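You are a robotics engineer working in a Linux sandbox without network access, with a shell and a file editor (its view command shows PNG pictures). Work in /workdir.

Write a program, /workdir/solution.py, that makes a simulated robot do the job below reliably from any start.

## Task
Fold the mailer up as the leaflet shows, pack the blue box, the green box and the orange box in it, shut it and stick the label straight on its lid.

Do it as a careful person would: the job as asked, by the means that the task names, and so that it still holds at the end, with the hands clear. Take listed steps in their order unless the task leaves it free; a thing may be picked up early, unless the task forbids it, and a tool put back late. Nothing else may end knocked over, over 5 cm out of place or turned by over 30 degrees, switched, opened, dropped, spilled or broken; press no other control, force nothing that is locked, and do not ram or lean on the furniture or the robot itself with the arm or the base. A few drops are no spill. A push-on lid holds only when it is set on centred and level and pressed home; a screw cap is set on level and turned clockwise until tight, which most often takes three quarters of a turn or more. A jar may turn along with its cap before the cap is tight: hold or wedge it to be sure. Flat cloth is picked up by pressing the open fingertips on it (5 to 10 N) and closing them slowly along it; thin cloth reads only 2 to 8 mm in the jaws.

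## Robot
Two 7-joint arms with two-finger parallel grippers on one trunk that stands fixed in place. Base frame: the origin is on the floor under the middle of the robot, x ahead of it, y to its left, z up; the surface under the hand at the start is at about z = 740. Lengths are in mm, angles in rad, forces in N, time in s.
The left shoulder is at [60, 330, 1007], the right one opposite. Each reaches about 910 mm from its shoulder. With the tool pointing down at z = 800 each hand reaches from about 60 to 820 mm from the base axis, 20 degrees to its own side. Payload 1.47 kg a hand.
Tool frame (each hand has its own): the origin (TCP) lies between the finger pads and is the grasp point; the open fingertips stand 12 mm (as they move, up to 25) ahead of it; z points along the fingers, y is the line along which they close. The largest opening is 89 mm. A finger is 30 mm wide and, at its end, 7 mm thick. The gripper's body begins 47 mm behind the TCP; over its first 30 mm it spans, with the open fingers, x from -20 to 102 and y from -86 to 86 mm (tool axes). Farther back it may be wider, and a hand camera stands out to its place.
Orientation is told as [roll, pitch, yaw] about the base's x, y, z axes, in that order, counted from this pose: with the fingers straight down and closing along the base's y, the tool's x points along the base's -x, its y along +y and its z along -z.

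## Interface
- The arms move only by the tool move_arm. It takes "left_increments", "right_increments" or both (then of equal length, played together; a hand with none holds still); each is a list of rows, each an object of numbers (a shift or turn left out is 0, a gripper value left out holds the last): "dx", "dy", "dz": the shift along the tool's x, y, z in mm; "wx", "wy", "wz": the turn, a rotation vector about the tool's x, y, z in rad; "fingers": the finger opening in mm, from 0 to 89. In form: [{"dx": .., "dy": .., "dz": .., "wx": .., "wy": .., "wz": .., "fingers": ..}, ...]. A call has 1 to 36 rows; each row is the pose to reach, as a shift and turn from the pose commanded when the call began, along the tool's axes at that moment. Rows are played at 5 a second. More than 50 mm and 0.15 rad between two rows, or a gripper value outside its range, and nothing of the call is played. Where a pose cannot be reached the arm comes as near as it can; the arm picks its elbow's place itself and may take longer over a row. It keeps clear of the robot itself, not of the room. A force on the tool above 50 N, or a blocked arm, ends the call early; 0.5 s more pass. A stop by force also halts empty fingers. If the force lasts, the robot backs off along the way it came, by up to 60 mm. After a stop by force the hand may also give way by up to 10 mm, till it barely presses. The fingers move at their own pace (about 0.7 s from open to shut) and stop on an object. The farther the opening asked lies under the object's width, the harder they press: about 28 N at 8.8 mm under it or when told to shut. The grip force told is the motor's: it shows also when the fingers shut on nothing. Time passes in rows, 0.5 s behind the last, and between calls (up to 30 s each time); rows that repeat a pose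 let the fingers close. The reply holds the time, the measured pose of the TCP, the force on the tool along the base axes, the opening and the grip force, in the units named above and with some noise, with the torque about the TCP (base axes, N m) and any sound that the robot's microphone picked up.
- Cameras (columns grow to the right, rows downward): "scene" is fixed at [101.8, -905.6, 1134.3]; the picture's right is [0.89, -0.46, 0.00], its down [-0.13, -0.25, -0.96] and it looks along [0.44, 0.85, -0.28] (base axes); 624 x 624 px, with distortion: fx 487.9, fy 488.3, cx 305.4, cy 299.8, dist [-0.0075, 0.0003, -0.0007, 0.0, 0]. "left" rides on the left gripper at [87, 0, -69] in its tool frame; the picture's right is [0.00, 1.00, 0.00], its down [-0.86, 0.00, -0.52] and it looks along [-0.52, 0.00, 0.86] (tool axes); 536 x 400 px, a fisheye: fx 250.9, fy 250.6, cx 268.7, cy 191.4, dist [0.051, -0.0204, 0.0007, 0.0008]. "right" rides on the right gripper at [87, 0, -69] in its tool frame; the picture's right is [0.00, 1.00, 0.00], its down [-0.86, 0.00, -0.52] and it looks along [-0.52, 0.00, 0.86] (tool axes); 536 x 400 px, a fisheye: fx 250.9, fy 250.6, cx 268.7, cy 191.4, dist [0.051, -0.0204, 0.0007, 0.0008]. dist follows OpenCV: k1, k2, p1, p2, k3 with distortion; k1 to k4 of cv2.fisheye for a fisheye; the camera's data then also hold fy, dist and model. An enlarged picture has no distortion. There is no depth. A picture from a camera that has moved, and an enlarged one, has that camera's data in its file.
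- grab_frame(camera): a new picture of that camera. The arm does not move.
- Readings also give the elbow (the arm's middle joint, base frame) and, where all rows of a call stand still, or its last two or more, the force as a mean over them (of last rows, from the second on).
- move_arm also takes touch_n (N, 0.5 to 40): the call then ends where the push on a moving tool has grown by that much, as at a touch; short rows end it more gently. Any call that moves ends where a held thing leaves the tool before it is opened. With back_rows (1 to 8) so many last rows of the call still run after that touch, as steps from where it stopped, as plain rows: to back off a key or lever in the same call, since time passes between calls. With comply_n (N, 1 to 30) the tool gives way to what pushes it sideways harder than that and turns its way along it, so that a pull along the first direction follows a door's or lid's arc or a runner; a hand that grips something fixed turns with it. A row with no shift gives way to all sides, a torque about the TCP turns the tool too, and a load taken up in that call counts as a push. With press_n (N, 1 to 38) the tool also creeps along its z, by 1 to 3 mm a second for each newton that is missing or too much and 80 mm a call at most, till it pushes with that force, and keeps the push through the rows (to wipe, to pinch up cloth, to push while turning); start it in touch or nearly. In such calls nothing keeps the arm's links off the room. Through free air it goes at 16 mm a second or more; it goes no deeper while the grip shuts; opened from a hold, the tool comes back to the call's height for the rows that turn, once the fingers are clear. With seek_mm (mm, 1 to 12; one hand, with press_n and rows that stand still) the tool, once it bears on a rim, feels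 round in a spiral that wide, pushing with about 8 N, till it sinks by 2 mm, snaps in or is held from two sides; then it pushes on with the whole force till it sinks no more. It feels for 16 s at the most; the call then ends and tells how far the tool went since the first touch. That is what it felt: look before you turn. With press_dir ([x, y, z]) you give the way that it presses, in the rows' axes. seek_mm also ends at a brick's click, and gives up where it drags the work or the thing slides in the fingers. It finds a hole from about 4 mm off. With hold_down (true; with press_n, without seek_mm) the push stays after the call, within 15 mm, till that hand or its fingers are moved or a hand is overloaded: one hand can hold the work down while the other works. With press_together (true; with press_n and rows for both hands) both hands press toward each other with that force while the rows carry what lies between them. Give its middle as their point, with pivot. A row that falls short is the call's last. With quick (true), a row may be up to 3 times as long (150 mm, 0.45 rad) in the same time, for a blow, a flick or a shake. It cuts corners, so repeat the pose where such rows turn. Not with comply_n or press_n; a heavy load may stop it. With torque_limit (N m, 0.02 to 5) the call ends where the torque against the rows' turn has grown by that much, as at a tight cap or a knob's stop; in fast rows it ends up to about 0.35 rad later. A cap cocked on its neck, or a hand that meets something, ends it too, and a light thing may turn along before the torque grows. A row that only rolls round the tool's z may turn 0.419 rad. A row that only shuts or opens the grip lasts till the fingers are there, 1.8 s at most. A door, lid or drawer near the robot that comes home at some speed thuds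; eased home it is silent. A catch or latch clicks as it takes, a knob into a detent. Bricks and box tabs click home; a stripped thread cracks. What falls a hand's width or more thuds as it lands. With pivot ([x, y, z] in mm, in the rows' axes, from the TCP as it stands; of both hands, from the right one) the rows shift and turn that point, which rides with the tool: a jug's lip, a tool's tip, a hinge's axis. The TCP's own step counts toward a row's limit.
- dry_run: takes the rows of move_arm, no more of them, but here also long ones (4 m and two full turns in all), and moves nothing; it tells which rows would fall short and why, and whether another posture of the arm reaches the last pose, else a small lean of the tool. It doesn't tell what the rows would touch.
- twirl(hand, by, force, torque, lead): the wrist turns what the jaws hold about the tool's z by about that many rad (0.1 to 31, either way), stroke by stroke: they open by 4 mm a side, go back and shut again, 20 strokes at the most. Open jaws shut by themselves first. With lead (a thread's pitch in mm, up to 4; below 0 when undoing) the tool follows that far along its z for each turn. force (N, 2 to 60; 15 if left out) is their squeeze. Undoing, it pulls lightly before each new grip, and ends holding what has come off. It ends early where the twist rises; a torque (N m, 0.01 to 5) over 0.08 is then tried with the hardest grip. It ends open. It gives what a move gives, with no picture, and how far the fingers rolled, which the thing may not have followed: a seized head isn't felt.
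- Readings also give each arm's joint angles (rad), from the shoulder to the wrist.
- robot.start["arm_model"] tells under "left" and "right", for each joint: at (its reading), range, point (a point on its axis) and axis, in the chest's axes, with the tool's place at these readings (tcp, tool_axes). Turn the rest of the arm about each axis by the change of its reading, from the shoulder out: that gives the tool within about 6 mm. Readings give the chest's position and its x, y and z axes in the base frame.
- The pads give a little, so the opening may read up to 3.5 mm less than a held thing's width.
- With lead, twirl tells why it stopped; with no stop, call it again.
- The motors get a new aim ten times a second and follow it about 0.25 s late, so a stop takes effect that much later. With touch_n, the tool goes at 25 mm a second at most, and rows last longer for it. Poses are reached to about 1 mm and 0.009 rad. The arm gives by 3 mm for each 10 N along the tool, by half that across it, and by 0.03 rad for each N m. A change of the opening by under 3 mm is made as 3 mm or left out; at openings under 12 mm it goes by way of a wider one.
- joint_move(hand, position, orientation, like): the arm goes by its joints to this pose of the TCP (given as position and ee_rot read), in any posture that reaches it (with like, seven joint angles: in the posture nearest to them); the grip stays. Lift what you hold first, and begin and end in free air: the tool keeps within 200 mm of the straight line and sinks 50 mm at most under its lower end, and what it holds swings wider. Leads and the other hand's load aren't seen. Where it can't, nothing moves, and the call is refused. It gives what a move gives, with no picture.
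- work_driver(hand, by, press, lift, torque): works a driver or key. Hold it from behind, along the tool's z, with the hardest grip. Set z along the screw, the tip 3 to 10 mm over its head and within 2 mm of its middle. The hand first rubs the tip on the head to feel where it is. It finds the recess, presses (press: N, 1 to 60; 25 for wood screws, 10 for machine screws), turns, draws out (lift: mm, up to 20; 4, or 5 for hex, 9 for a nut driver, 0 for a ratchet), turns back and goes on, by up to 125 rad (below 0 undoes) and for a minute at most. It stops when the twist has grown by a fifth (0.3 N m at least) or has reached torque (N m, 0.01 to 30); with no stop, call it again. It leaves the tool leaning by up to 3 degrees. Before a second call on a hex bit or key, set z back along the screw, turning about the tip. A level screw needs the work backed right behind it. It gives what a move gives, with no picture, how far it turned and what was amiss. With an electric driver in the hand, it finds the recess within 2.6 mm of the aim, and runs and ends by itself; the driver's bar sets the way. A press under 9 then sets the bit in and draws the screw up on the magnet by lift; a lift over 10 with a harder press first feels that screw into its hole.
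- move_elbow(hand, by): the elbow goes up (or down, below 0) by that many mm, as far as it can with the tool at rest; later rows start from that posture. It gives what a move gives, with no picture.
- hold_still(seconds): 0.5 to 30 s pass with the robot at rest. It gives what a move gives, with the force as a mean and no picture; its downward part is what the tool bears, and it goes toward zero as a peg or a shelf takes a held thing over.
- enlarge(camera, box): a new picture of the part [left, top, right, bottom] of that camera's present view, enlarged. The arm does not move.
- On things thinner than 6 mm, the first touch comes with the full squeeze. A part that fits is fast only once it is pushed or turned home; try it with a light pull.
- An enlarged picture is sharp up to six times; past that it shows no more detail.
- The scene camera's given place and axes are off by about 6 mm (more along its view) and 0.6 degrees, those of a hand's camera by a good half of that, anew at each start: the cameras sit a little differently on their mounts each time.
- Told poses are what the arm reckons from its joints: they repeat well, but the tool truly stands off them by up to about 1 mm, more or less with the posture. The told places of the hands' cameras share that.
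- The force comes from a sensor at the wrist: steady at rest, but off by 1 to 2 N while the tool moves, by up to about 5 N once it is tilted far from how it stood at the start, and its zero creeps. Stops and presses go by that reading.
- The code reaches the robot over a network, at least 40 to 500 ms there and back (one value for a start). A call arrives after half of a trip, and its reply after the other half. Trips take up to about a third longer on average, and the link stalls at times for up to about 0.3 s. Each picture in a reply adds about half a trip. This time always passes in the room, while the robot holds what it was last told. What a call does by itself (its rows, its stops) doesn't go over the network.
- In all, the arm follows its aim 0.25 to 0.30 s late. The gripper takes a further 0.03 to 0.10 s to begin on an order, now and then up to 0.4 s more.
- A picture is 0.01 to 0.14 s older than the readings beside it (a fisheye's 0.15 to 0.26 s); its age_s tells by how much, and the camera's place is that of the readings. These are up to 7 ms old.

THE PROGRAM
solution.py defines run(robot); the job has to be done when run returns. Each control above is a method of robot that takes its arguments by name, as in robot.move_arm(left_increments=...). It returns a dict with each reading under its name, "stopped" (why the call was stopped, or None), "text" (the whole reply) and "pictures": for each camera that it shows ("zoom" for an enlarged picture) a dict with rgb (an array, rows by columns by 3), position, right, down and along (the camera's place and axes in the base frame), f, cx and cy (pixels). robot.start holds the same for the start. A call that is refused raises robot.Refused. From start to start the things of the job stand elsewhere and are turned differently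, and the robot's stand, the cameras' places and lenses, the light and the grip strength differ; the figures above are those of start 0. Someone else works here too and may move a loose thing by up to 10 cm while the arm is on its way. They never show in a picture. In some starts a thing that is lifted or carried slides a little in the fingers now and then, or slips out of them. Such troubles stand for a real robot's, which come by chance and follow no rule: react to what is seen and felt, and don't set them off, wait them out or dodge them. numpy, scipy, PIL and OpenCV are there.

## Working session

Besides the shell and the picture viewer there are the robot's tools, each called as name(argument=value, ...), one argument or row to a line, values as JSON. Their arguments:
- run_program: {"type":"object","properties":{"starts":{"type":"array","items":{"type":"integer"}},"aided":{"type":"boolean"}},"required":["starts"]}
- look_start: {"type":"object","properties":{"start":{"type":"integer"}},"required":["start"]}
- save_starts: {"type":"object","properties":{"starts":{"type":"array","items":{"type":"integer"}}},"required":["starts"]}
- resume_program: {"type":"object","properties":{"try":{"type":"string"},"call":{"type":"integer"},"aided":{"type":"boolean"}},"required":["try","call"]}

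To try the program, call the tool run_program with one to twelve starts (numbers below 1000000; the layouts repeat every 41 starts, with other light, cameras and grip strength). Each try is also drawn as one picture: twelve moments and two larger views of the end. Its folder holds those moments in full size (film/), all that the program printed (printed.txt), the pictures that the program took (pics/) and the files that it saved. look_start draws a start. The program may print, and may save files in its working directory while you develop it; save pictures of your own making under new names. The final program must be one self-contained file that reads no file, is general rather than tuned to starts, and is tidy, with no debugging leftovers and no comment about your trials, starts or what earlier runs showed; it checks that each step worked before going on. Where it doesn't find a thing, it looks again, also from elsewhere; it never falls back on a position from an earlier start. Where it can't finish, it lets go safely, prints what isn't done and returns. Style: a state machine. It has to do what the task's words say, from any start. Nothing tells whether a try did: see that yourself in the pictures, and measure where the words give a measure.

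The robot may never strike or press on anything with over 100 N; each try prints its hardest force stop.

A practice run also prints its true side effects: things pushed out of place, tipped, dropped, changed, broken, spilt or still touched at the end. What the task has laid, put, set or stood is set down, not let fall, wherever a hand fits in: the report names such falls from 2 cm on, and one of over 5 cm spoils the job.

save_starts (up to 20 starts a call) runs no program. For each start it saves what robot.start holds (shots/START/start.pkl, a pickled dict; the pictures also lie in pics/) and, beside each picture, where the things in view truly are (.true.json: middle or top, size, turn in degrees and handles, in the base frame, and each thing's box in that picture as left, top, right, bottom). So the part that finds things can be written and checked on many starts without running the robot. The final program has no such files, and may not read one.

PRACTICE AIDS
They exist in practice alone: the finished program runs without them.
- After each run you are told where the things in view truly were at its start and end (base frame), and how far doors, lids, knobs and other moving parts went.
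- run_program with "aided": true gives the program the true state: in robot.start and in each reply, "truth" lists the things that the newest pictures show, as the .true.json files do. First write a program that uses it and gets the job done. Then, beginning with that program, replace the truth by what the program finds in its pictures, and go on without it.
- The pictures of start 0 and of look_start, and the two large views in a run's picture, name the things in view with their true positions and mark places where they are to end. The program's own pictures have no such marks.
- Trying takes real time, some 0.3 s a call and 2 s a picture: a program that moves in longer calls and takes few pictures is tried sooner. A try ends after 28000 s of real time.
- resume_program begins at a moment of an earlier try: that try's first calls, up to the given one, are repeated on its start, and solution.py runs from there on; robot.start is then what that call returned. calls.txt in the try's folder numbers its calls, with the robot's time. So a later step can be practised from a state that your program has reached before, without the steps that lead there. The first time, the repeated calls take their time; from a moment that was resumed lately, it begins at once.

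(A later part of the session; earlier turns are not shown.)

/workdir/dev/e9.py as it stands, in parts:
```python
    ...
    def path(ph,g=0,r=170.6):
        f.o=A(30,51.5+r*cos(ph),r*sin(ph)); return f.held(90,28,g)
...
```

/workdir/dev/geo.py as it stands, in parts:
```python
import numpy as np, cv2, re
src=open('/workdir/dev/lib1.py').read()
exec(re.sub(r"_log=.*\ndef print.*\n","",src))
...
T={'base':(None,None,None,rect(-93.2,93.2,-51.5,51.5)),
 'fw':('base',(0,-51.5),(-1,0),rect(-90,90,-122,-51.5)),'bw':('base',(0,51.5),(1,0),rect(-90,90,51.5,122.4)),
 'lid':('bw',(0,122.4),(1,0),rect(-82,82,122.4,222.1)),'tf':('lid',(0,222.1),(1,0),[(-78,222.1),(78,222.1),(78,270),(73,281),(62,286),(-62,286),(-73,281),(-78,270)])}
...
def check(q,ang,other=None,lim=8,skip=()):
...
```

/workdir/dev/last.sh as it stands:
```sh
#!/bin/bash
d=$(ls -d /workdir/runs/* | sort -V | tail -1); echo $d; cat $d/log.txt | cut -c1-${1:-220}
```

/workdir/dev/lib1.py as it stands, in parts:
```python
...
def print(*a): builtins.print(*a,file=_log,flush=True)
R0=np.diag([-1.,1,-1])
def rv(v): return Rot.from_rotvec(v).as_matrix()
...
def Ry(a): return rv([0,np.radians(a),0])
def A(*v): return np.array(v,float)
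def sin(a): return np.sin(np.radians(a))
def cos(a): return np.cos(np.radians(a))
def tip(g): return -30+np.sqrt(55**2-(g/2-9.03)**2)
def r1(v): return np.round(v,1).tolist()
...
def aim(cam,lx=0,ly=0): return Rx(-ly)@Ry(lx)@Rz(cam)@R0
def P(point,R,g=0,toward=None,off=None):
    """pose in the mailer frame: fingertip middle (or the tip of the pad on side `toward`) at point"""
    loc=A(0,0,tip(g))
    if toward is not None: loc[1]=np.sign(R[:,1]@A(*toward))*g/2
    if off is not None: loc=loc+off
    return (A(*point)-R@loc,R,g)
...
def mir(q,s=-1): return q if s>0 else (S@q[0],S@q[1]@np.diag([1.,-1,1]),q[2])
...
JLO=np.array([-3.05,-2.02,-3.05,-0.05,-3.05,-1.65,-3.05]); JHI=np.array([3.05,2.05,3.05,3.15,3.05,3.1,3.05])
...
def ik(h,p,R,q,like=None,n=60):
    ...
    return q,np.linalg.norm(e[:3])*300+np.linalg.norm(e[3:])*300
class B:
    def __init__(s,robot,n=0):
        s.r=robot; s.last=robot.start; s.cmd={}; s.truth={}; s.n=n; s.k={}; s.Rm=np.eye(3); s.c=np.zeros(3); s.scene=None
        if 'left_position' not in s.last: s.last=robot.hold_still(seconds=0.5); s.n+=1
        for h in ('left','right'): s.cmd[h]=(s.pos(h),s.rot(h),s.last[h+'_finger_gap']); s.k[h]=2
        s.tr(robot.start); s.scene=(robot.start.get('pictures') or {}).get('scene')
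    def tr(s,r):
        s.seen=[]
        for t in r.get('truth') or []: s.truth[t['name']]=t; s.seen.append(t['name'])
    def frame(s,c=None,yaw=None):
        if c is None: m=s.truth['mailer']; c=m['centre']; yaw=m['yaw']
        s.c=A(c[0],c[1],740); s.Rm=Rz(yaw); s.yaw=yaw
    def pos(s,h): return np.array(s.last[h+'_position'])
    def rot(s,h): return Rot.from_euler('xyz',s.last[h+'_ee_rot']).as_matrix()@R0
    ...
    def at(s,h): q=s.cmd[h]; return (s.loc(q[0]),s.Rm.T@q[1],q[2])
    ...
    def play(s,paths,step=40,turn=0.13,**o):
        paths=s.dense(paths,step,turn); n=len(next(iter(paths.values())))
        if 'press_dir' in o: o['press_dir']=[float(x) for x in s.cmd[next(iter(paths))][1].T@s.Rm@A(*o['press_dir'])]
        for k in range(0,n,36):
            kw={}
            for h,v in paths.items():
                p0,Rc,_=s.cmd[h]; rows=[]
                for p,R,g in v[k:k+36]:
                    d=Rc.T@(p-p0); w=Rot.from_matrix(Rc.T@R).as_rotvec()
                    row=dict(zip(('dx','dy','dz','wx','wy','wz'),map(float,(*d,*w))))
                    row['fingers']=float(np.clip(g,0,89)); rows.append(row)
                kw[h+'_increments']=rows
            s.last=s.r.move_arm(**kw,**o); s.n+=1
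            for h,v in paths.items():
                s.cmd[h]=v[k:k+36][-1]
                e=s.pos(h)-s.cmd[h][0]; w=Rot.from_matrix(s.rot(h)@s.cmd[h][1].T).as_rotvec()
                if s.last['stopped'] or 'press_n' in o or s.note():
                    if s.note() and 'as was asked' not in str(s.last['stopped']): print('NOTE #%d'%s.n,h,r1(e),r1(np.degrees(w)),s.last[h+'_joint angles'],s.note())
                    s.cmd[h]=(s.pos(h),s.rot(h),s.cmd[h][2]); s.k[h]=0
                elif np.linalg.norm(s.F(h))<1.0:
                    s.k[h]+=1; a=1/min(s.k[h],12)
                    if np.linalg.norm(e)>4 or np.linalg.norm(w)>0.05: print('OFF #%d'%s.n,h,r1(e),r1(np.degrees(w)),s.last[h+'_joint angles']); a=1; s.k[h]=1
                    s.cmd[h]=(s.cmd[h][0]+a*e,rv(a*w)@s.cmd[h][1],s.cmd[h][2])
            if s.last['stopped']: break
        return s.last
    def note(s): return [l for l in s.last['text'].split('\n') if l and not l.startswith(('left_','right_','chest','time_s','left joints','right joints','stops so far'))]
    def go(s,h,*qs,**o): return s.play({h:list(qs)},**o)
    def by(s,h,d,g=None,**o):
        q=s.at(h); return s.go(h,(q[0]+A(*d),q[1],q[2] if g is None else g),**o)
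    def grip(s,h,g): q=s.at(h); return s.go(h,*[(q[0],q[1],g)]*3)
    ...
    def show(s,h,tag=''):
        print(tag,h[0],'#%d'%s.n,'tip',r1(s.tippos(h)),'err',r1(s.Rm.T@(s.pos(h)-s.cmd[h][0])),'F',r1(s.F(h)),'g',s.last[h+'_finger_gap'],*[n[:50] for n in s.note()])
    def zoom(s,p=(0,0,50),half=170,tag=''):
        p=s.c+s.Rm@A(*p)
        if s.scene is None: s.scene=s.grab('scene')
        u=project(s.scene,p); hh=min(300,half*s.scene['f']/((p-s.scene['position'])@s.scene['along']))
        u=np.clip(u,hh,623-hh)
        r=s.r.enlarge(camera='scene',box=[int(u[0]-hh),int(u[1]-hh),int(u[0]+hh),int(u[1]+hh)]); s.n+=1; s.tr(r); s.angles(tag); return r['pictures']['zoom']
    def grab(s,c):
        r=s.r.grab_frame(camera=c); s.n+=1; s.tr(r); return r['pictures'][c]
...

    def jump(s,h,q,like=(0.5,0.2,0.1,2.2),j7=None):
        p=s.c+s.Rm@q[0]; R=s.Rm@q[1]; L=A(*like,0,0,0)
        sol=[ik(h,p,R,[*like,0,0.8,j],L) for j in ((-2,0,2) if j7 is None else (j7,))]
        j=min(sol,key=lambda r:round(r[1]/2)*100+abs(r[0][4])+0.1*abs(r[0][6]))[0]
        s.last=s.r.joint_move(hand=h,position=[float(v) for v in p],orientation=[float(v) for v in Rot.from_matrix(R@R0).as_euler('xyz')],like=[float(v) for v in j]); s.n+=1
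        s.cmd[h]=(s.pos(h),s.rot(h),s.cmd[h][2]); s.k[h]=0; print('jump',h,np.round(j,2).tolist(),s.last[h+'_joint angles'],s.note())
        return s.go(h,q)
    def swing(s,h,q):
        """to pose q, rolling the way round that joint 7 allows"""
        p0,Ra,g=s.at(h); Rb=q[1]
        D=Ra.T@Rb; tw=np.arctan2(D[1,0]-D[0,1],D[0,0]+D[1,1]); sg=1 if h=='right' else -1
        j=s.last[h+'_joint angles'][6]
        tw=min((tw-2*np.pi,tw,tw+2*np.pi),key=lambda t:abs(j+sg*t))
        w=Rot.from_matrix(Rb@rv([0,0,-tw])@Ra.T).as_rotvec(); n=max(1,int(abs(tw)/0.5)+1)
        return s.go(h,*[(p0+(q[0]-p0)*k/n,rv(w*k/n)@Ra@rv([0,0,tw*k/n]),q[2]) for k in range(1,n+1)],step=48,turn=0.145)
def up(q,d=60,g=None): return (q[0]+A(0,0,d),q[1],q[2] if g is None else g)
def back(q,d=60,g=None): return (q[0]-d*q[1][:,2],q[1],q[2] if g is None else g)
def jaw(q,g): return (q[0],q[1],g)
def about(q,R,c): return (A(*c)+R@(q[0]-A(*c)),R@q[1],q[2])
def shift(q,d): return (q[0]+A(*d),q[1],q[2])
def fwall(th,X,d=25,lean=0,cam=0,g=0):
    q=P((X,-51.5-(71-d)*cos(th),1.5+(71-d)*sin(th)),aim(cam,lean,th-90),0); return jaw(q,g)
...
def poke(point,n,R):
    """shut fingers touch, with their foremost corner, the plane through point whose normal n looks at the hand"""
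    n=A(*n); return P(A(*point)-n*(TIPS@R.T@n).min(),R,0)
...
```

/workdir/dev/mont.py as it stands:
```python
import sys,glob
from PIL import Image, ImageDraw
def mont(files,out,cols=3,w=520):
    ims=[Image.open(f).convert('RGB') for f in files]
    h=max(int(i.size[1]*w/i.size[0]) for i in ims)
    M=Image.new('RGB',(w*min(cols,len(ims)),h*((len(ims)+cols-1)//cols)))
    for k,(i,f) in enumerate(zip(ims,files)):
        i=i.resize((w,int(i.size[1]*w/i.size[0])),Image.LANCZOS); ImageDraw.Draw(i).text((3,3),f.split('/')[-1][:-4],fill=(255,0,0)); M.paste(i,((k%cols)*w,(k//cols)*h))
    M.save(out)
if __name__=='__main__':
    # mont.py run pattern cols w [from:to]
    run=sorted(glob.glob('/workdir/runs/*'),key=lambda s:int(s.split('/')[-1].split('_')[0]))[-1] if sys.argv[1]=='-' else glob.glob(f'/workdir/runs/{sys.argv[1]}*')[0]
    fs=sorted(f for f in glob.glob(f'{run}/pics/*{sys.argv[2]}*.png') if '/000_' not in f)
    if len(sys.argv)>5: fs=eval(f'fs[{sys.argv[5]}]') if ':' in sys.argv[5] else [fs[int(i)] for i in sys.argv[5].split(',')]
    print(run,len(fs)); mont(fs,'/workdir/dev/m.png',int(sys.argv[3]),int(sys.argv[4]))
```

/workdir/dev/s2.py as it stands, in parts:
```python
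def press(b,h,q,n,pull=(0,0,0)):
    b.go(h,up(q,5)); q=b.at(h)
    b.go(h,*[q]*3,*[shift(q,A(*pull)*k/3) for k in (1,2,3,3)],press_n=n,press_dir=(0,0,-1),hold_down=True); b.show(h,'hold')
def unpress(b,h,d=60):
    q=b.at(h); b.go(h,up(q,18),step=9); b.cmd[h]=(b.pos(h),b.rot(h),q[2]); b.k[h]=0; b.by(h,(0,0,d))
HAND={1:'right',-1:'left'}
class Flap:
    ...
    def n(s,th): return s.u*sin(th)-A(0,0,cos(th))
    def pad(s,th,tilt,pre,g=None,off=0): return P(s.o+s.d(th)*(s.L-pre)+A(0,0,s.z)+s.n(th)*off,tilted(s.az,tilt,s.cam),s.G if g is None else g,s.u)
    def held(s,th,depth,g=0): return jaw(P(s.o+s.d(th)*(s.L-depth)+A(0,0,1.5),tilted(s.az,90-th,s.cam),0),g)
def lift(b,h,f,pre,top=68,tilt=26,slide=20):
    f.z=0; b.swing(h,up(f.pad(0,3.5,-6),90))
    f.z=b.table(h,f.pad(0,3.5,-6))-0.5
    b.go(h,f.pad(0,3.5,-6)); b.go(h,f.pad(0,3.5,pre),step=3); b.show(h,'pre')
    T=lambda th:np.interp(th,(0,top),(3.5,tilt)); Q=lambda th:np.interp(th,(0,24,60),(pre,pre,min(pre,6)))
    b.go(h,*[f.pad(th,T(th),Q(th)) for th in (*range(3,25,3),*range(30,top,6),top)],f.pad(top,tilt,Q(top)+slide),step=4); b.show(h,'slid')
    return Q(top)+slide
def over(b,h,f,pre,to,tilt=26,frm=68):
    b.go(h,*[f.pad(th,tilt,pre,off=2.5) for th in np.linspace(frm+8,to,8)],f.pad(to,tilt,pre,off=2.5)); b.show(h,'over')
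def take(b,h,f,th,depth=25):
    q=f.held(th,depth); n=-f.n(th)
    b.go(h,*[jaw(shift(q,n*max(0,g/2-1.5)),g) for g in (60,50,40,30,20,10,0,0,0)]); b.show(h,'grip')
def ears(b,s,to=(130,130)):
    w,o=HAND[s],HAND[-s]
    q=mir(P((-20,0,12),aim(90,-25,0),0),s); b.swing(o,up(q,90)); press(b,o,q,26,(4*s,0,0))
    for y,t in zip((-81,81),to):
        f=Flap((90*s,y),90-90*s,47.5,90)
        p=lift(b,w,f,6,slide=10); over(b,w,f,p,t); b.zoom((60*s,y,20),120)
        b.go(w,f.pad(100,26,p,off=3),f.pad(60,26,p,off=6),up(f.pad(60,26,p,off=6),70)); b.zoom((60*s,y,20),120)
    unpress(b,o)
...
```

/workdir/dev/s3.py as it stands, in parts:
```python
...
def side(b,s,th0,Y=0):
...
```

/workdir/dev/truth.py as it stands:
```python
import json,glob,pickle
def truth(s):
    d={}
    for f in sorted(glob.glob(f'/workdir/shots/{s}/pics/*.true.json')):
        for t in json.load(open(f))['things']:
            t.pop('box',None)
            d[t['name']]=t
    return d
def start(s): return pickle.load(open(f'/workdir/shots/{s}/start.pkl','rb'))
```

resume_program(
  try="026_start12",
  call=141,
  aided=true,
)

```text
start 12: the program ran to its end; ended at 285 s after 40 calls; force stops 0; side effects: none; picture: runs/027_start12/film.png
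truly, at the start (base frame, mm): mailer middle [434.0, 20.0, 741.0], turned -87.0 degrees; blue box middle [360.0, 339.0, 748.0], turned -10.0 degrees; mailer inside top [438.0, 20.0, 743.0], turned -87.0 degrees; green box middle [389.0, 405.0, 748.0], turned 3.0 degrees; orange box middle [527.0, 235.0, 748.0], turned -66.0 degrees; label middle [474.0, -331.0, 800.0], turned -63.0 degrees; mailer left inner wall middle [422.0, 225.0, 741.0], turned to -0.0 degrees (shut 90.0, open 0.0); mailer left wall top middle [424.0, 187.0, 741.0], turned to -0.0 degrees (shut 90.0, open 0.0); mailer left outer wall middle [427.0, 149.0, 741.0], turned to -0.0 degrees (shut 90.0, open 0.0); mailer left back ear middle [513.0, 137.0, 741.0], turned to 0.0 degrees (shut 90.0, open 0.0); mailer left front ear middle [342.0, 128.0, 741.0], turned to -0.0 degrees (shut 90.0, open 0.0); mailer left lid wing middle [599.0, 137.0, 741.0], turned to 0.0 degrees (shut 90.0, open 0.0); mailer right front ear middle [354.0, -98.0, 741.0], turned to -0.0 degrees (shut 90.0, open 0.0); mailer right outer wall middle [441.0, -109.0, 741.0], turned to -0.0 degrees (shut 90.0, open 0.0); mailer back wall middle [521.0, 25.0, 741.0], turned to -0.0 degrees (shut 90.0, open 0.0); mailer front wall middle [347.0, 15.0, 741.0], turned to 0.0 degrees (shut 90.0, open 0.0)
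truly, at the end (base frame, mm): mailer middle [428.0, 60.0, 741.0], turned -85.0 degrees; blue box middle [360.0, 339.0, 748.0], turned -10.0 degrees; mailer inside top [432.0, 61.0, 743.0], turned -85.0 degrees; green box middle [389.0, 405.0, 748.0], turned 3.0 degrees; orange box middle [527.0, 235.0, 748.0], turned -66.0 degrees; label middle [474.0, -331.0, 800.0], turned -63.0 degrees; mailer front wall middle [377.0, 56.0, 777.0], turned to 89.0 degrees (shut 90.0, open 0.0); mailer left front ear middle [368.0, 169.0, 776.0], turned to 0.4 degrees (shut 90.0, open 0.0); mailer tuck flap middle [580.0, 72.0, 912.0], turned to 25.4 degrees (shut 90.0, open 0.0); mailer left outer wall middle [418.0, 189.0, 742.0], turned to 0.2 degrees (shut 90.0, open 0.0); mailer right wall top middle [436.0, -30.0, 813.0], turned to 80.3 degrees (shut 90.0, open 0.0); mailer right front ear middle [406.0, -32.0, 776.0], turned to 89.4 degrees (shut 90.0, open 0.0); mailer right inner wall middle [435.0, -26.0, 779.0], turned to 99.0 degrees (shut 90.0, open 0.0); mailer back wall middle [504.0, 66.0, 768.0], turned to 47.5 degrees (shut 90.0, open 0.0); mailer right outer wall middle [436.0, -33.0, 777.0], turned to 89.7 degrees (shut 90.0, open 0.0); mailer left back ear middle [494.0, 179.0, 767.0], turned to 0.1 degrees (shut 90.0, open 0.0)
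truly, parts that move: mailer left inner wall turns from 90 (shut) to 0 (open) degrees: -0 at the start, -0 to -0 on the way, -0 at the end; mailer left wall top turns from 90 (shut) to 0 (open) degrees: -0 at the start, -0 to 4.6 on the way, 0.9 at the end; mailer left outer wall turns from 90 (shut) to 0 (open) degrees: -0 at the start, -0 to 2.8 on the way, 0.2 at the end; mailer left back ear turns from 90 (shut) to 0 (open) degrees: 0 at the start, 0 to 0.1 on the way, 0.1 at the end; mailer left front ear turns from 90 (shut) to 0 (open) degrees: -0 at the start, -0 to 0.4 on the way, 0.4 at the end; mailer left lid wing turns from 90 (shut) to 0 (open) degrees: 0 at the start, 0 to 0 on the way, 0 at the end; mailer right front ear turns from 90 (shut) to 0 (open) degrees: -0 at the start, -0 to 89.9 on the way, 89.4 at the end; mailer right outer wall turns from 90 (shut) to 0 (open) degrees: -0 at the start, -0.2 to 90.3 on the way, 89.7 at the end
```

```bash
cd /workdir; dev/last.sh 200; python3 dev/mont.py - zoom 5 300 4:
```

```text
/workdir/runs/027_start12
85 l #143 tip [-31.7, -55.7, 44.5] err [0.1, -0.1, 1.3] F [2.4, -2.5, 8.4] g 2.9
[0.08, -0.12, 0.25]
   @  #145 bw=34 fw=85 lwt=1 rbe=89 rfe=89 riw=100 row=90 rwt=79 ([433.0, 59.0, 741.0], -86.0, 0)
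80 l #146 tip [-31.7, -59.3, 44.0] err [0.1, 0.3, 1.4] F [1.5, 0.2, 9.2] g 2.9
[0.0, -0.11, 0.08]
   @  #147 bw=34 fw=81 lwt=1 rbe=89 rfe=89 riw=100 row=90 rwt=80 ([433.0, 59.0, 742.0], -86.0, 1)
75 l #148 tip [-31.8, -62.8, 43.0] err [0.1, 0.7, 1.3] F [0.8, -2.6, 12.0] g 3.2
[-0.03, -0.07, 0.1]
   @  #149 bw=34 fw=81 low=1 lwt=1 rbe=89 rfe=89 riw=100 row=90 rwt=80 ([432.0, 59.0, 747.0], -86.0, 6)
70 l #150 tip [-31.6, -66.6, 42.0] err [0.2, 0.7, 1.5] F [-0.2, -3.2, 12.0] g 2.9
[-0.47, -0.09, 0.13]
   @  #151 bw=34 fw=81 low=2 lwt=1 rbe=89 rfe=89 riw=100 row=90 rwt=80 ([432.0, 58.0, 751.0], -86.0, 11)
65 l #152 tip [-31.6, -70.3, 39.5] err [0.2, 0.6, 0.5] F [1.5, -1.0, 7.3] g 2.9
[-0.19, -0.1, -0.15]
   @  #153 bw=34 fw=81 low=3 lwt=1 rfe=89 riw=100 row=90 rwt=80 ([430.0, 58.0, 756.0], -86.0, 16)
90 l #154 tip [-33.9, -52.8, 43.8] err [-2.0, -1.1, 0.5] F [-1.1, -3.9, 9.2] g 2.9
jump right [0.56, 1.09, 0.06, 0.34, -0.06, 1.7, -1.07] [-2.531, -1.061, 2.955, 0.414, 0.164, 1.667, -1.117] []
grip r #158 tip [29.7, 186.6, 135.4] err [-0.3, -2.7, -2.1] F [0.2, -3.3, 0.2] g 2.9
   @  #159 bw=37 fw=90 lid=2 rfe=90 riw=99 row=90 rwt=80 tf=49 ([433.0, 61.0, 742.0], -85.0, 0)
NOTE #160 right [-1.2, -0.2, -1.6] [-0.0, 0.4, -0.1] [-2.227, -0.801, 2.587, 1.107, 0.403, 1.34, -1.239] ['heard: click']
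45 r #160 tip [30.1, 170.8, 156.3] err [0.0, 0.0, 0.0] F [-0.3, -2.7, -2.4] g 2.9 heard: click
   @  #161 bw=43 fw=91 lid=3 rfe=90 riw=99 row=90 rwt=80 tf=41 ([434.0, 61.0, 743.0], -85.0, 2)
55 r #162 tip [29.9, 150.2, 176.7] err [-0.1, 0.8, -0.3] F [0.3, -1.2, -2.9] g 2.9
   @  #163 bw=50 fw=91 lid=5 rfe=90 riw=99 row=90 rwt=80 tf=32 ([436.0, 61.0, 745.0], -85.0, 3)
65 r #164 tip [30.2, 125.4, 193.6] err [0.1, 1.5, 1.7] F [1.0, 1.4, -2.8] g 2.9
   @  #165 bw=50 fw=91 low=1 lid=17 rfe=90 riw=99 row=90 rwt=80 tf=18 ([437.0, 60.0, 747.0], -85.0, 6)
72 r #166 tip [29.6, 105.5, 199.7] err [-0.5, 1.0, 0.2] F [0.9, 2.1, -3.3] g 2.9
   @  #167 bw=50 fw=91 low=1 lid=27 rfe=90 riw=99 row=90 rwt=80 tf=7 ([437.0, 60.0, 748.0], -85.0, 7)
NOTE #168 right [14.4, 1.0, -2.0] [-0.1, -0.7, -0.2] [-2.002, -0.496, 2.519, 1.471, 0.286, 1.258, -1.159] ['right hand out of reach, approached as far as the arm can: row 2 (row 2: the arm would meet 
80 r #168 tip [30.2, 95.8, 203.3] err [0.0, 0.0, 0.0] F [-0.0, 2.5, -4.2] g 2.9 right hand out of reach, approached as far as the 
   @  #169 bw=50 fw=91 low=1 lid=31 rfe=90 riw=99 row=90 rwt=80 tf=2 ([438.0, 60.0, 749.0], -86.0, 8)
NOTE #170 right [43.8, 3.4, -4.5] [-0.1, -0.7, -0.2] [-2.004, -0.496, 2.519, 1.47, 0.286, 1.26, -1.159] ['right hand out of reach, approached as far as the arm can: row 1 (row 1: the arm would meet th
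90 r #170 tip [30.2, 95.7, 203.4] err [0.0, 0.0, 0.0] F [0.1, 2.4, -4.1] g 3.2 right hand out of reach, approached as far as the 
   @  #171 bw=50 fw=91 low=1 lid=31 rfe=90 riw=99 row=90 rwt=80 tf=2 ([438.0, 60.0, 749.0], -86.0, 8)
NOTE #172 right [20.1, 1.5, -2.8] [-0.1, -0.7, -0.2] [-2.004, -0.496, 2.519, 1.47, 0.286, 1.26, -1.159] ['right hand out of reach, approached as far as the arm can: row 1 (row 1: the arm would meet th
   @  #174 bw=50 fw=91 lid=21 rfe=90 riw=99 row=90 rwt=80 tf=28 ([434.0, 60.0, 743.0], -86.0, 1)
   @  #176 bw=49 fw=90 lwt=1 rfe=90 riw=99 row=90 rwt=80 tf=26 ([433.0, 61.0, 741.0], -86.0, 0)
   @  #179 bw=48 fw=89 lwt=1 rfe=89 riw=99 row=90 rwt=80 tf=25 ([428.0, 60.0, 741.0], -85.0, 0)
   @  #181 bw=48 fw=89 rfe=89 riw=99 row=90 rwt=80 tf=25 ([428.0, 60.0, 741.0], -85.0, 0)
/workdir/runs/027_start12 13
```

View /workdir/dev/m.png

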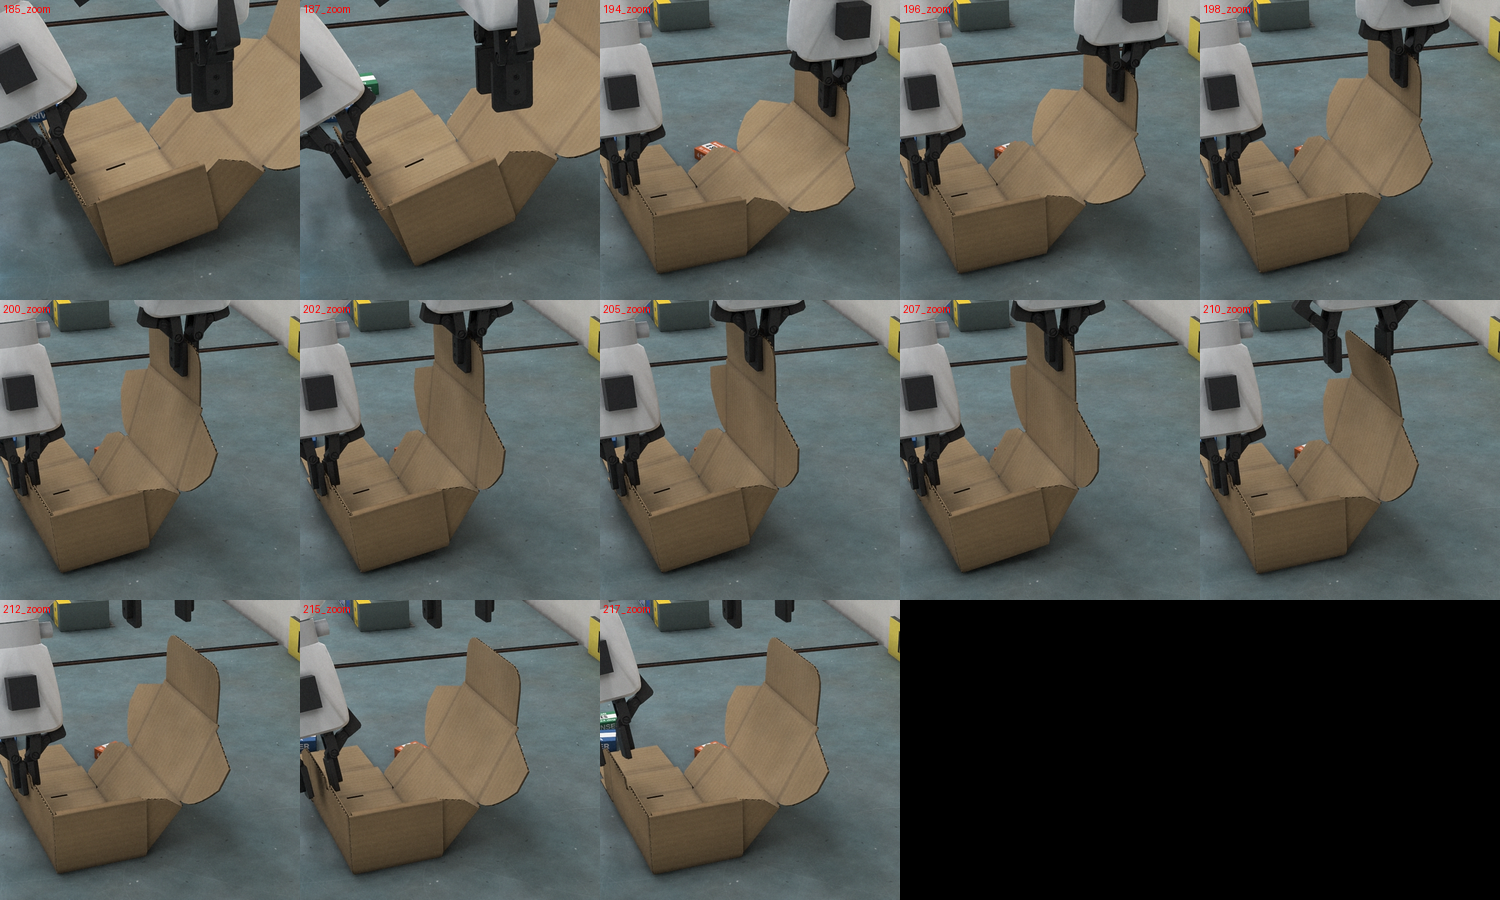

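```bash
cd /workdir
python3 -c "
import sys; sys.path.insert(0,'dev')
from truth import *
for s in (2,4,6,12,15,20,24,27,35):
    t=truth(s); print(s,t['mailer']['centre'][:2],t['mailer']['yaw'],t.get('label',{}).get('centre'))
"
cat > dev/t4.py <<'E'
from geo import *
def orbit(al,r=36,z=38,roll=None):
    d=A(cos(al),sin(al),0); n=A(sin(al),-cos(al),0); R=aim(90,0,0)
    F=np.array([(x,y,0) for x in (-16,16) for y in (-6,6)]+[(x,y,0) for x in (-8.5,8.5) for y in (-11.5,11.5)])
    return P(A(90,-51.5,z)+r*d+n*(1.5-(F@R.T@n).min()),R,0)
hold=fwall(90,-32,25,-15,0)
for al in (-10,0,45,90,135,165):
    print(al,r1(orbit(al)[0]),check(orbit(al),dict(fw=90,rfe=al,rbe=88,lbe=88),hold))
up_=dict(fw=86,bw=90,rfe=88,lfe=88,rbe=88,lbe=88,tf=25)
for ly in (0,-10,-15,-20):
  for lx in (0,-12):
    q=jaw(P((-90,0,22),aim(90,lx,ly),0),3); print('ears',ly,lx,check(q,up_),check(jaw(q,30),up_))
for ly in (0,-10,-15,-20):
    q=P((41,0,84),aim(90,0,ly),0); print('top',ly,check(q,dict(up_,row=90,rwt=75,riw=10),jaw(P((-90,0,22),aim(90,0,-15),0),3)))
    q=P((120,0,130),aim(90,35,ly),0); print('  80',check(q,dict(up_,row=73,rwt=8,riw=8)))
    q=P((42,0,58),aim(90,0,ly),55,(-1,0,0)); print('  in',check(q,dict(up_,row=90,rwt=90,riw=18)))
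    q=P((90,0,28),aim(90,0,ly),9); print('  pinch',check(q,dict(up_,row=90,rwt=90,riw=90)))
E
cd dev; python3 t4.py
```

```text
2 [397.0, 21.0] -94.0 [483.0, -234.0, 800.0]
4 [456.0, 66.0] -86.0 [445.0, -289.0, 800.0]
6 [423.0, -71.0] -83.0 [359.0, -365.0, 800.0]
12 [434.0, 20.0] -87.0 [474.0, -331.0, 800.0]
15 [403.0, 83.0] -106.0 [540.0, -253.0, 800.0]
20 [485.0, 66.0] -113.0 [606.0, -277.0, 800.0]
24 [512.0, -38.0] -94.0 [268.0, -373.0, 800.0]
27 [518.0, 43.0] -96.0 [254.0, -280.0, 800.0]
35 [450.0, -102.0] -95.0 [617.0, -434.0, 800.0]
-10 [122.3, -75.8, 62.3] ['f+/rfe 1', 'f-/rfe 0']
0 [126.0, -69.0, 62.3] ['f+/rfe 0', 'f-/rfe 0']
45 [127.5, -38.1, 62.3] ['f+/rfe 0', 'f-/rfe 4']
90 [103.0, -15.5, 62.3] ['f+/rfe 0']
135 [76.6, -14.0, 62.3] ['f+/rfe 0', 'f-/rfe 4']
165 [60.0, -24.3, 62.3] ['f+/rfe 0', 'f-/rfe 2', 'body/OTHER-box 17']
ears 0 0 ['box/lid 1', 'wrist/tf 0', 'f+/lfe 0', 'f-/lfe 1', 'f+/lbe 0', 'f-/lbe 1', 'box/llw 1'] ['box/lid 1', 'wrist/tf 0', 'box/llw 1']
ears 0 -12 ['f+/lfe 0', 'f-/lfe 0', 'kn/lfe 7', 'f+/lbe 0', 'f-/lbe 0', 'kn/lbe 7', 'box/llw 1'] ['f-/lfe 7', 'f-/lbe 7', 'box/llw 1']
ears -10 0 ['f+/lfe 0', 'f-/lfe 1', 'kn/lfe 6', 'f+/lbe 0', 'f-/lbe 1'] []
ears -10 -12 ['f+/lfe 0', 'f-/lfe 0', 'kn/lfe 2', 'f+/lbe 0', 'f-/lbe 0'] ['f-/lfe 5']
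ears -15 0 ['f+/lfe 0', 'f-/lfe 1', 'kn/lfe 4', 'f+/lbe 0', 'f-/lbe 1'] []
ears -15 -12 ['f+/lfe 0', 'f-/lfe 0', 'kn/lfe 0', 'f+/lbe 0', 'f-/lbe 0'] ['f-/lfe 5']
ears -20 0 ['f+/lfe 0', 'f-/lfe 1', 'kn/lfe 4', 'f+/lbe 0', 'f-/lbe 1'] []
ears -20 -12 ['f+/lfe 0', 'f-/lfe 0', 'kn/lfe 0', 'f+/lbe 0', 'f-/lbe 0'] ['f-/lfe 5']
top 0 ['box/lid 6', 'body/tf 0', 'box/tf 0', 'f+/riw 4', 'f-/riw 4', 'kn/OTHER-body 27']
  80 ['f+/riw 0', 'f-/riw 3']
  in ['box/lid 1', 'body/tf 0', 'wrist/tf 0', 'box/tf 0', 'f-/rfe 4', 'f-/rbe 4', 'box/rlw 1', 'f-/row 2', 'f-/rwt 4', 'f+/riw 0']
  pinch ['box/lid 1', 'body/tf 6', 'wrist/tf 0', 'box/tf 4', 'f+/rfe 4', 'f-/rfe 1', 'f+/rbe 4', 'f-/rbe 1', 'box/rlw 1', 'f+/row 6', 'f-/row 0', 'kn/row 6', 'f+/rwt 1', 'f-/rwt 1', 'kn/rwt 6', 'f+/riw 0', 'f-/riw 7', 'kn/riw 5']
top -10 ['box/tf 0', 'f+/riw 2', 'f-/riw 2', 'kn/OTHER-body 27']
  80 ['f+/riw 0', 'f-/riw 2']
  in ['box/tf 5', 'f-/rfe 4', 'f-/rbe 5', 'f-/row 2', 'f-/rwt 4', 'f+/riw 0']
  pinch ['f+/rfe 4', 'f-/rfe 1', 'f+/rbe 4', 'f-/rbe 1', 'f+/row 6', 'f-/row 0', 'kn/row 5', 'f+/rwt 1', 'f-/rwt 1', 'kn/rwt 6', 'f+/riw 0', 'f-/riw 6', 'kn/riw 4']
top -15 ['box/tf 5', 'f+/riw 1', 'f-/riw 1', 'kn/OTHER-body 27']
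  80 ['f+/riw 0', 'f-/riw 2']
  in ['f-/rfe 4', 'f-/rbe 5', 'f-/row 2', 'f-/rwt 4', 'f+/riw 0']
  pinch ['f+/rfe 4', 'f-/rfe 1', 'f+/rbe 4', 'f-/rbe 1', 'f+/row 6', 'f-/row 0', 'kn/row 4', 'f+/rwt 1', 'f-/rwt 1', 'kn/rwt 6', 'f+/riw 0', 'f-/riw 6', 'kn/riw 4']
top -20 ['f+/riw 0', 'f-/riw 0', 'kn/OTHER-body 27']
  80 ['f+/riw 0', 'f-/riw 2']
  in ['f-/rfe 4', 'f-/rbe 6', 'f-/row 2', 'f-/rwt 4', 'f+/riw 0']
  pinch ['f+/rfe 4', 'f-/rfe 1', 'kn/rfe 7', 'f+/rbe 4', 'f-/rbe 1', 'f+/row 6', 'f-/row 0', 'kn/row 4', 'f+/rwt 1', 'f-/rwt 1', 'kn/rwt 6', 'f+/riw 0', 'f-/riw 6', 'kn/riw 4']
```

```bash
cd /workdir; python3 - <<'E'
s=open('dev/lib1.py').read()
a=s.index("    def jump(s,h,q"); e=s.index("    def swing(s,h,q):")
s=s[:a]+'''    def jump(s,h,q,*then):
        W=[(s.c+s.Rm@v[0],s.Rm@v[1]) for v in (q,*then)]; p,R=W[0]
        j,cost=posture(h,W)
        s.last=s.r.joint_move(hand=h,position=[float(v) for v in p],orientation=[float(v) for v in Rot.from_matrix(R@R0).as_euler('xyz')],like=[float(v) for v in j]); s.n+=1
        s.cmd[h]=(s.pos(h),s.rot(h),s.cmd[h][2]); s.k[h]=0; print('jump',h[0],round(cost,1),np.round(j,1).tolist(),np.round(s.last[h+'_joint angles'],1).tolist(),*s.note())
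        return s.go(h,q)
'''+s[e:]
s=s.replace("class B:",'''def posture(h,W):
    path=[W[0]]
    for (p,R),(p2,R2) in zip(W,W[1:]):
        w=Rot.from_matrix(R2@R.T).as_rotvec(); n=int(max(np.linalg.norm(w)/0.25,np.linalg.norm(p2-p)/60))+1
        path+=[(p+(p2-p)*k/n,rv(w*k/n)@R) for k in range(1,n+1)]
    best=(None,1e9)
    for like in ((-0.4,0.6,1.0,2.0),(0.5,0.3,0,2.0)):
        for j7 in (-2,0,2):
            q0,e=ik(h,*W[0],[*like,0,0.5,j7],A(*like,0,0,0),40); q=q0; cost=0
            for p,R in path:
                q,e=ik(h,p,R,q,None,8); m=np.minimum(q-JLO,JHI-q)
                cost=max(cost,min(e,50)+10*np.maximum(0,0.4-m).sum()+max(0,abs(q[4])-1)+max(0,0.25-q[1])*3)
                if cost>best[1]: break
            if cost<best[1]: best=(q0,cost)
    return best
class B:''')
s=s.replace("if s.last['stopped'] or 'press_n' in o or s.note():","if s.last['stopped'] or 'press_n' in o or [n for n in s.note() if not n.startswith('heard')]:")
open('dev/lib1.py','w').write(s)
s=open('dev/s2.py').read()
s=s[:s.index("def ears(")].replace("f.z=0; b.swing(h,up(f.pad(0,3.5,-6),90))","f.z=0")
open('dev/s2.py','w').write(s)
E
cat > dev/s3.py <<'E'
def away(b,s,z=170): h=HAND[s]; q=b.at(h); b.go(h,(A(q[0][0],q[0][1],max(z,q[0][2])),q[1],q[2]),(A(230*s,q[0][1],max(z,q[0][2])),q[1],q[2]))
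def backear(b,s,to=165):
    w,o=HAND[s],HAND[-s]; f=Flap((90*s,81),90-90*s,47.5,90)
    b.jump(w,up(f.pad(0,3.5,-6),150),f.pad(0,3.5,-6),f.pad(70,26,16),f.pad(165,26,16))
    q=mir(P((-20,0,8),aim(90,-25,0),0),s); b.jump(o,up(q,150),q); press(b,o,q,26,(4*s,0,0))
    p=lift(b,w,f,6,slide=10); over(b,w,f,p,to); b.zoom((60*s,81,20),120)
    b.go(w,*[f.pad(t,26,p,off=4) for t in (140,115,95,75)],up(f.pad(75,26,p,off=6),70)); b.zoom((60*s,81,20),120)
def fgrip(s,th,g=0,lean=15): return mir(fwall(th,-40,25,-lean,0,g),s)
def frontwall(b,to=143):
    f=Flap((-40,-51.5),-90,71,0)
    b.by('left',(-60,-60,60)); b.jump('left',up(f.pad(0,3.5,-6),150),f.pad(0,3.5,-6),f.held(68,25),f.held(143,25))
    q=b.at('right'); b.go('right',*[shift(q,(0,-3*k,0)) for k in (1,2,3,3)],press_n=26,press_dir=(0,0,-1),hold_down=True); b.show('right','hold')
    lift(b,'left',f,10); take(b,'left',f,68)
    unpress(b,'right'); away(b,1)
    b.go('left',*[f.held(t,25) for t in (*range(72,to,4),to,to)]); b.show('left',to); b.zoom((0,0,40),170)
    b.go('left',*[f.held(t,25) for t in range(to,89,-5)],f.held(86,25)); b.grip('left',30); b.zoom((0,0,40),170)
    b.go('left',fgrip(1,87,30)); b.grip('left',0); b.go('left',fgrip(1,90))
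def frontear(b,s,to=165):
    w=HAND[s]; R=aim(90); F=np.array([(x,y,0) for x in (-16,16) for y in (-6,6)]+[(x,y,0) for x in (-8.5,8.5) for y in (-11.5,11.5)])
    def orbit(al,r=34,off=1.5):
        d=A(cos(al),sin(al),0); n=A(sin(al),-cos(al),0)
        return mir(P(A(90,-51.5,32)+r*d+n*(off-(F@R.T@n).min()),R,0),s)
    b.jump(w,up(orbit(0,off=10),150),orbit(0),orbit(90),orbit(165)); b.go(w,orbit(0,off=10))
    b.go(w,*[orbit(a) for a in (*range(0,to,10),to,to)]); b.show(w,'ear'); b.zoom((60*s,-20,40),120)
    b.go(w,*[orbit(a,off=3) for a in range(to-15,60,-15)],up(orbit(70,off=5),70)); b.zoom((60*s,-20,40),120)
def backwall(b):
    f=Flap((30,222.1),90,64,180)
    def path(ph,g=0): return Flap((30,51.5+170.6*cos(ph)),90,64+170.6*sin(ph),180).held(90,25,g)
    b.jump('right',up(f.pad(0,3.5,-6),150),f.pad(0,3.5,-6),path(0),path(45),path(90))
    q=P((-35,150,12),aim(0,-25,-20),0); b.jump('left',up(q,160),q,P((-25,0,12),aim(0,-5,-20),0)); press(b,'left',q,26,(0,8,0))
    lift(b,'right',f,10,top=84,tilt=6); take(b,'right',f,84); b.zoom((0,170,40),170)
    unpress(b,'left',110); q=P((-25,0,12),aim(0,-5,-20),0); b.go('left',up(q,110)); press(b,'left',q,14)
    b.go('right',*[path(p) for p in np.linspace(0,92,24)]); b.show('right',92); b.zoom((0,40,90),210)
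    unpress(b,'left',110); b.by('left',(-70,-30,30))
    q=hold2(1,30); b.jump('left',up(q,130),q); b.go('left',q); b.zoom((-50,0,60),150); b.grip('left',0); b.show('left','ears'); b.zoom((-50,0,60),150)
    b.grip('right',50); b.go('right',shift(b.at('right'),(0,-15,55)),shift(b.at('right'),(170,-30,55))); b.zoom((0,40,90),210)
def hold2(s,g=0): return mir(jaw(P((-90,4,22),aim(90,0,-15),0),g),s)
def inner(t2,r,off=1.5):
    a=t2/2; n=A(cos(t2),0,sin(t2))
    return A(93.2-6.7*sin(a),0,72.6+6.7*cos(a))+r*A(-sin(t2),0,cos(t2))+off*n,n
def side(b,s,Y=0,L=-15):
    w,o=HAND[s],HAND[-s]; q=b.at(o)
    roll=lambda a:mir(about(mir(q,s),Ry(-a),(-93.2,0,0)),s)
    def strip(t,r=134): n=A(sin(t),0,-cos(t)); return mir(P(A(93.2+r*cos(t),Y,1.5+r*sin(t))+np.interp(t,(10,55),(16,6))*n,aim(90,35,L*t/80),0),s)
    def top(t2): p,n=inner(t2,48); return mir(poke(p+A(0,Y,0),n,aim(90,np.interp(t2,(0,90),(35,0)),L)),s)
    t0=mir(P((255,Y,28),aim(90,35),0),s); b.jump(w,up(t0,150),t0,strip(50),strip(80),top(85),hold2(-s)); b.go(w,t0)
    b.go(o,*[roll(a) for a in (3,6,9,11,11)]); b.show(o,'rolled'); b.zoom((120*s,0,40),170)
    b.go(w,mir(P((229,Y,26),aim(90,35),0),s),step=8); b.show(w,'under')
    b.go(o,*[roll(a) for a in (8,5,2,0)],up(q,-2)); b.show(o,'down'); b.zoom((120*s,0,40),170)
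    b.go(w,*[strip(t) for t in range(20,61,4)]); b.show(w,'60'); b.show(o); b.zoom((70*s,0,60),150)
    b.go(w,*[strip(t) for t in range(64,81,4)],*[top(t) for t in range(0,86,10)],top(85)); b.show(w,'t85'); b.zoom((70*s,0,60),150)
    def two(x,z,xo=97): return mir(P((x,Y+4,z),aim(90,0,L),xo-x,(-1,0,0)),s)
    p=mir(b.at(w),s); p=p[0]+p[1][:,2]*tip(0)
    b.go(w,*[two(p[0],p[2],p[0]+g) for g in (10,20,30,40,50,60,60)])
    b.go(w,*[two(p[0],z,p[0]+60) for z in (78,72,66)],*[two(x,z) for x,z in ((42,58),(45,50),(50,42))]); b.show(w,'in'); b.zoom((70*s,0,60),150)
    b.go(w,*[two(x,z) for x,z in ((55,36),(60,32),(65,30),(70,28))],*[two(x,28,96) for x in (75,80,84,84)]); b.show(w,'x84'); b.zoom((70*s,0,60),150)
    q=mir(jaw(P((90,Y+4,27),aim(90,0,L),0),0),s); b.go(w,*[q]*3); b.show(w,'pinch'); b.zoom((70*s,0,60),150)
    b.go(w,*[up(q,-d) for d in (2,4,6,6)]); b.show(w,'push'); b.go(w,q); b.zoom((70*s,0,60),150)
E
cat > dev/e10.py <<'E'
def run(robot):
    b=B(robot); b.frame(); away(b,1,250); away(b,-1,250)
    backear(b,1); unpress(b,'left'); away(b,-1); away(b,1); backear(b,-1); frontwall(b)
    b.by('left',(-45,0,0),step=10); b.grab('scene'); b.frame()
    frontear(b,1); q=fgrip(-1,90,30,8)
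    b.go('left',fgrip(1,86)); b.grip('left',30); b.go('left',back(b.at('left'),50)); away(b,-1); b.zoom((0,0,40),170); b.frame()
    b.by('right',(0,0,70)); q=fgrip(-1,86,36); b.jump('right',up(q,130),q); b.go('right',q); b.grip('right',0); b.go('right',fgrip(-1,90))
    frontear(b,-1); away(b,-1)
    b.go('right',fgrip(-1,86)); b.grip('right',30); b.go('right',back(b.at('right'),50)); away(b,1); b.zoom((0,0,40),170); b.frame()
    backwall(b); b.frame(); side(b,1)
    b.grip('left',30); b.go('left',back(b.at('left'),70)); away(b,-1); b.zoom((0,0,60),170)
    side(b,-1)
    b.grip('left',30); b.grip('right',30); b.go('left',back(b.at('left'),70)); b.go('right',back(b.at('right'),70)); away(b,1); away(b,-1); b.zoom((0,0,90),170)
E
cat dev/lib1.py dev/s2.py dev/s3.py dev/e10.py > solution.py
```

```text
(no output)
```

run_program(
  starts=[4],
  aided=true,
)

```text
start 4: the program crashed; ended at 165 s after 91 calls; force stops 0; side effects: none; picture: runs/028_start4/film.png
truly, at the start (base frame, mm): mailer middle [456.0, 66.0, 741.0], turned -86.0 degrees; blue box middle [428.0, 402.0, 748.0], turned -52.0 degrees; mailer inside top [460.0, 66.0, 743.0], turned -86.0 degrees; green box middle [547.0, 429.0, 748.0], turned 31.0 degrees; orange box middle [612.0, 286.0, 748.0], turned -41.0 degrees; label middle [445.0, -289.0, 800.0], turned -123.0 degrees; mailer right outer wall middle [464.0, -63.0, 741.0], turned to -0.0 degrees (shut 90.0, open 0.0); mailer right wall top middle [467.0, -102.0, 741.0], turned to -0.0 degrees (shut 90.0, open 0.0); mailer right front ear middle [378.0, -53.0, 741.0], turned to -0.0 degrees (shut 90.0, open 0.0); mailer right back ear middle [549.0, -41.0, 741.0], turned to 0.0 degrees (shut 90.0, open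 0.0); mailer right inner wall middle [470.0, -140.0, 741.0], turned to -0.0 degrees (shut 90.0, open 0.0); mailer front wall middle [369.0, 60.0, 741.0], turned to 0.0 degrees (shut 90.0, open 0.0); mailer back wall middle [542.0, 72.0, 741.0], turned to -0.0 degrees (shut 90.0, open 0.0); mailer right lid wing middle [634.0, -30.0, 741.0], turned to 0.0 degrees (shut 90.0, open 0.0); mailer lid middle [628.0, 77.0, 741.0], turned to -0.0 degrees (shut 90.0, open 0.0); mailer left front ear middle [363.0, 172.0, 741.0], turned to -0.0 degrees (shut 90.0, open 0.0)
truly, at the end (base frame, mm): mailer middle [469.0, 151.0, 742.0], turned -75.0 degrees; blue box middle [419.0, 435.0, 748.0], turned -65.0 degrees; mailer inside top [473.0, 152.0, 743.0], turned -75.0 degrees; green box middle [547.0, 429.0, 748.0], turned 31.0 degrees; orange box middle [583.0, 365.0, 748.0], turned -16.0 degrees; label middle [445.0, -289.0, 800.0], turned -123.0 degrees; mailer left inner wall middle [415.0, 349.0, 742.0], turned to 0.2 degrees (shut 90.0, open 0.0); mailer right inner wall middle [524.0, -48.0, 742.0], turned to -0.0 degrees (shut 90.0, open 0.0); mailer left wall top middle [425.0, 313.0, 742.0], turned to 0.2 degrees (shut 90.0, open 0.0); mailer right front ear middle [454.0, 38.0, 779.0], turned to 48.6 degrees (shut 90.0, open 0.0); mailer left front ear middle [407.0, 229.0, 781.0], turned to 83.7 degrees (shut 90.0, open 0.0); mailer right wall top middle [514.0, -11.0, 742.0], turned to -0.0 degrees (shut 90.0, open 0.0); mailer left outer wall middle [435.0, 275.0, 742.0], turned to 0.0 degrees (shut 90.0, open 0.0); mailer right outer wall middle [503.0, 26.0, 742.0], turned to 0.0 degrees (shut 90.0, open 0.0); mailer left back ear middle [527.0, 263.0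, 764.0], turned to 82.2 degrees (shut 90.0, open 0.0); mailer right back ear middle [576.0, 85.0, 764.0], turned to 85.7 degrees (shut 90.0, open 0.0)
truly, parts that move: mailer right outer wall turns from 90 (shut) to 0 (open) degrees: -0 at the start, -0 to 0.2 on the way, 0 at the end; mailer right wall top turns from 90 (shut) to 0 (open) degrees: -0 at the start, -0 to -0 on the way, -0 at the end; mailer right front ear turns from 90 (shut) to 0 (open) degrees: -0 at the start, -6.8 to 93.8 on the way, 48.6 at the end; mailer right back ear turns from 90 (shut) to 0 (open) degrees: 0 at the start, 0 to 167.6 on the way, 85.7 at the end; mailer right inner wall turns from 90 (shut) to 0 (open) degrees: -0 at the start, -0 to -0 on the way, -0 at the end; mailer front wall turns from 90 (shut) to 0 (open) degrees: 0 at the start, 0 to 141 on the way, 73.8 at the end; mailer back wall turns from 90 (shut) to 0 (open) degrees: -0 at the start, -0.1 to 0.1 on the way, 0.1 at the end; mailer right lid wing turns from 90 (shut) to 0 (open) degrees: 0 at the start, 0 to 0 on the way, 0 at the end
Traceback (most recent call last):
  File "solution.py", line 267, in run
    backwall(b); b.frame(); side(b,1)
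    ~~~~~~~~^^^
  File "solution.py", line 228, in backwall
    b.jump('right',up(f.pad(0,3.5,-6),150),f.pad(0,3.5,-6),path(0),path(45),path(90))
    ~~~~~~^^^^^^^^^^^^^^^^^^^^^^^^^^^^^^^^^^^^^^^^^^^^^^^^^^^^^^^^^^^^^^^^^^^^^^^^^^^
  File "solution.py", line 151, in jump
    s.last=s.r.joint_move(hand=h,position=[float(v) for v in p],orientation=[float(v) for v in Rot.from_matrix(R@R0).as_euler('xyz')],like=[float(v) for v in j]); s.n+=1
           ~~~~~~~~~~~~~~^^^^^^^^^^^^^^^^^^^^^^^^^^^^^^^^^^^^^^^^^^^^^^^^^^^^^^^^^^^^^^^^^^^^^^^^^^^^^^^^^^^^^^^^^^^^^^^^^^^^^^^^^^^^^^^^^^^^^^^^^^^^^^^^^^^^^^^^
Refused: it found no way there; nothing moved
```

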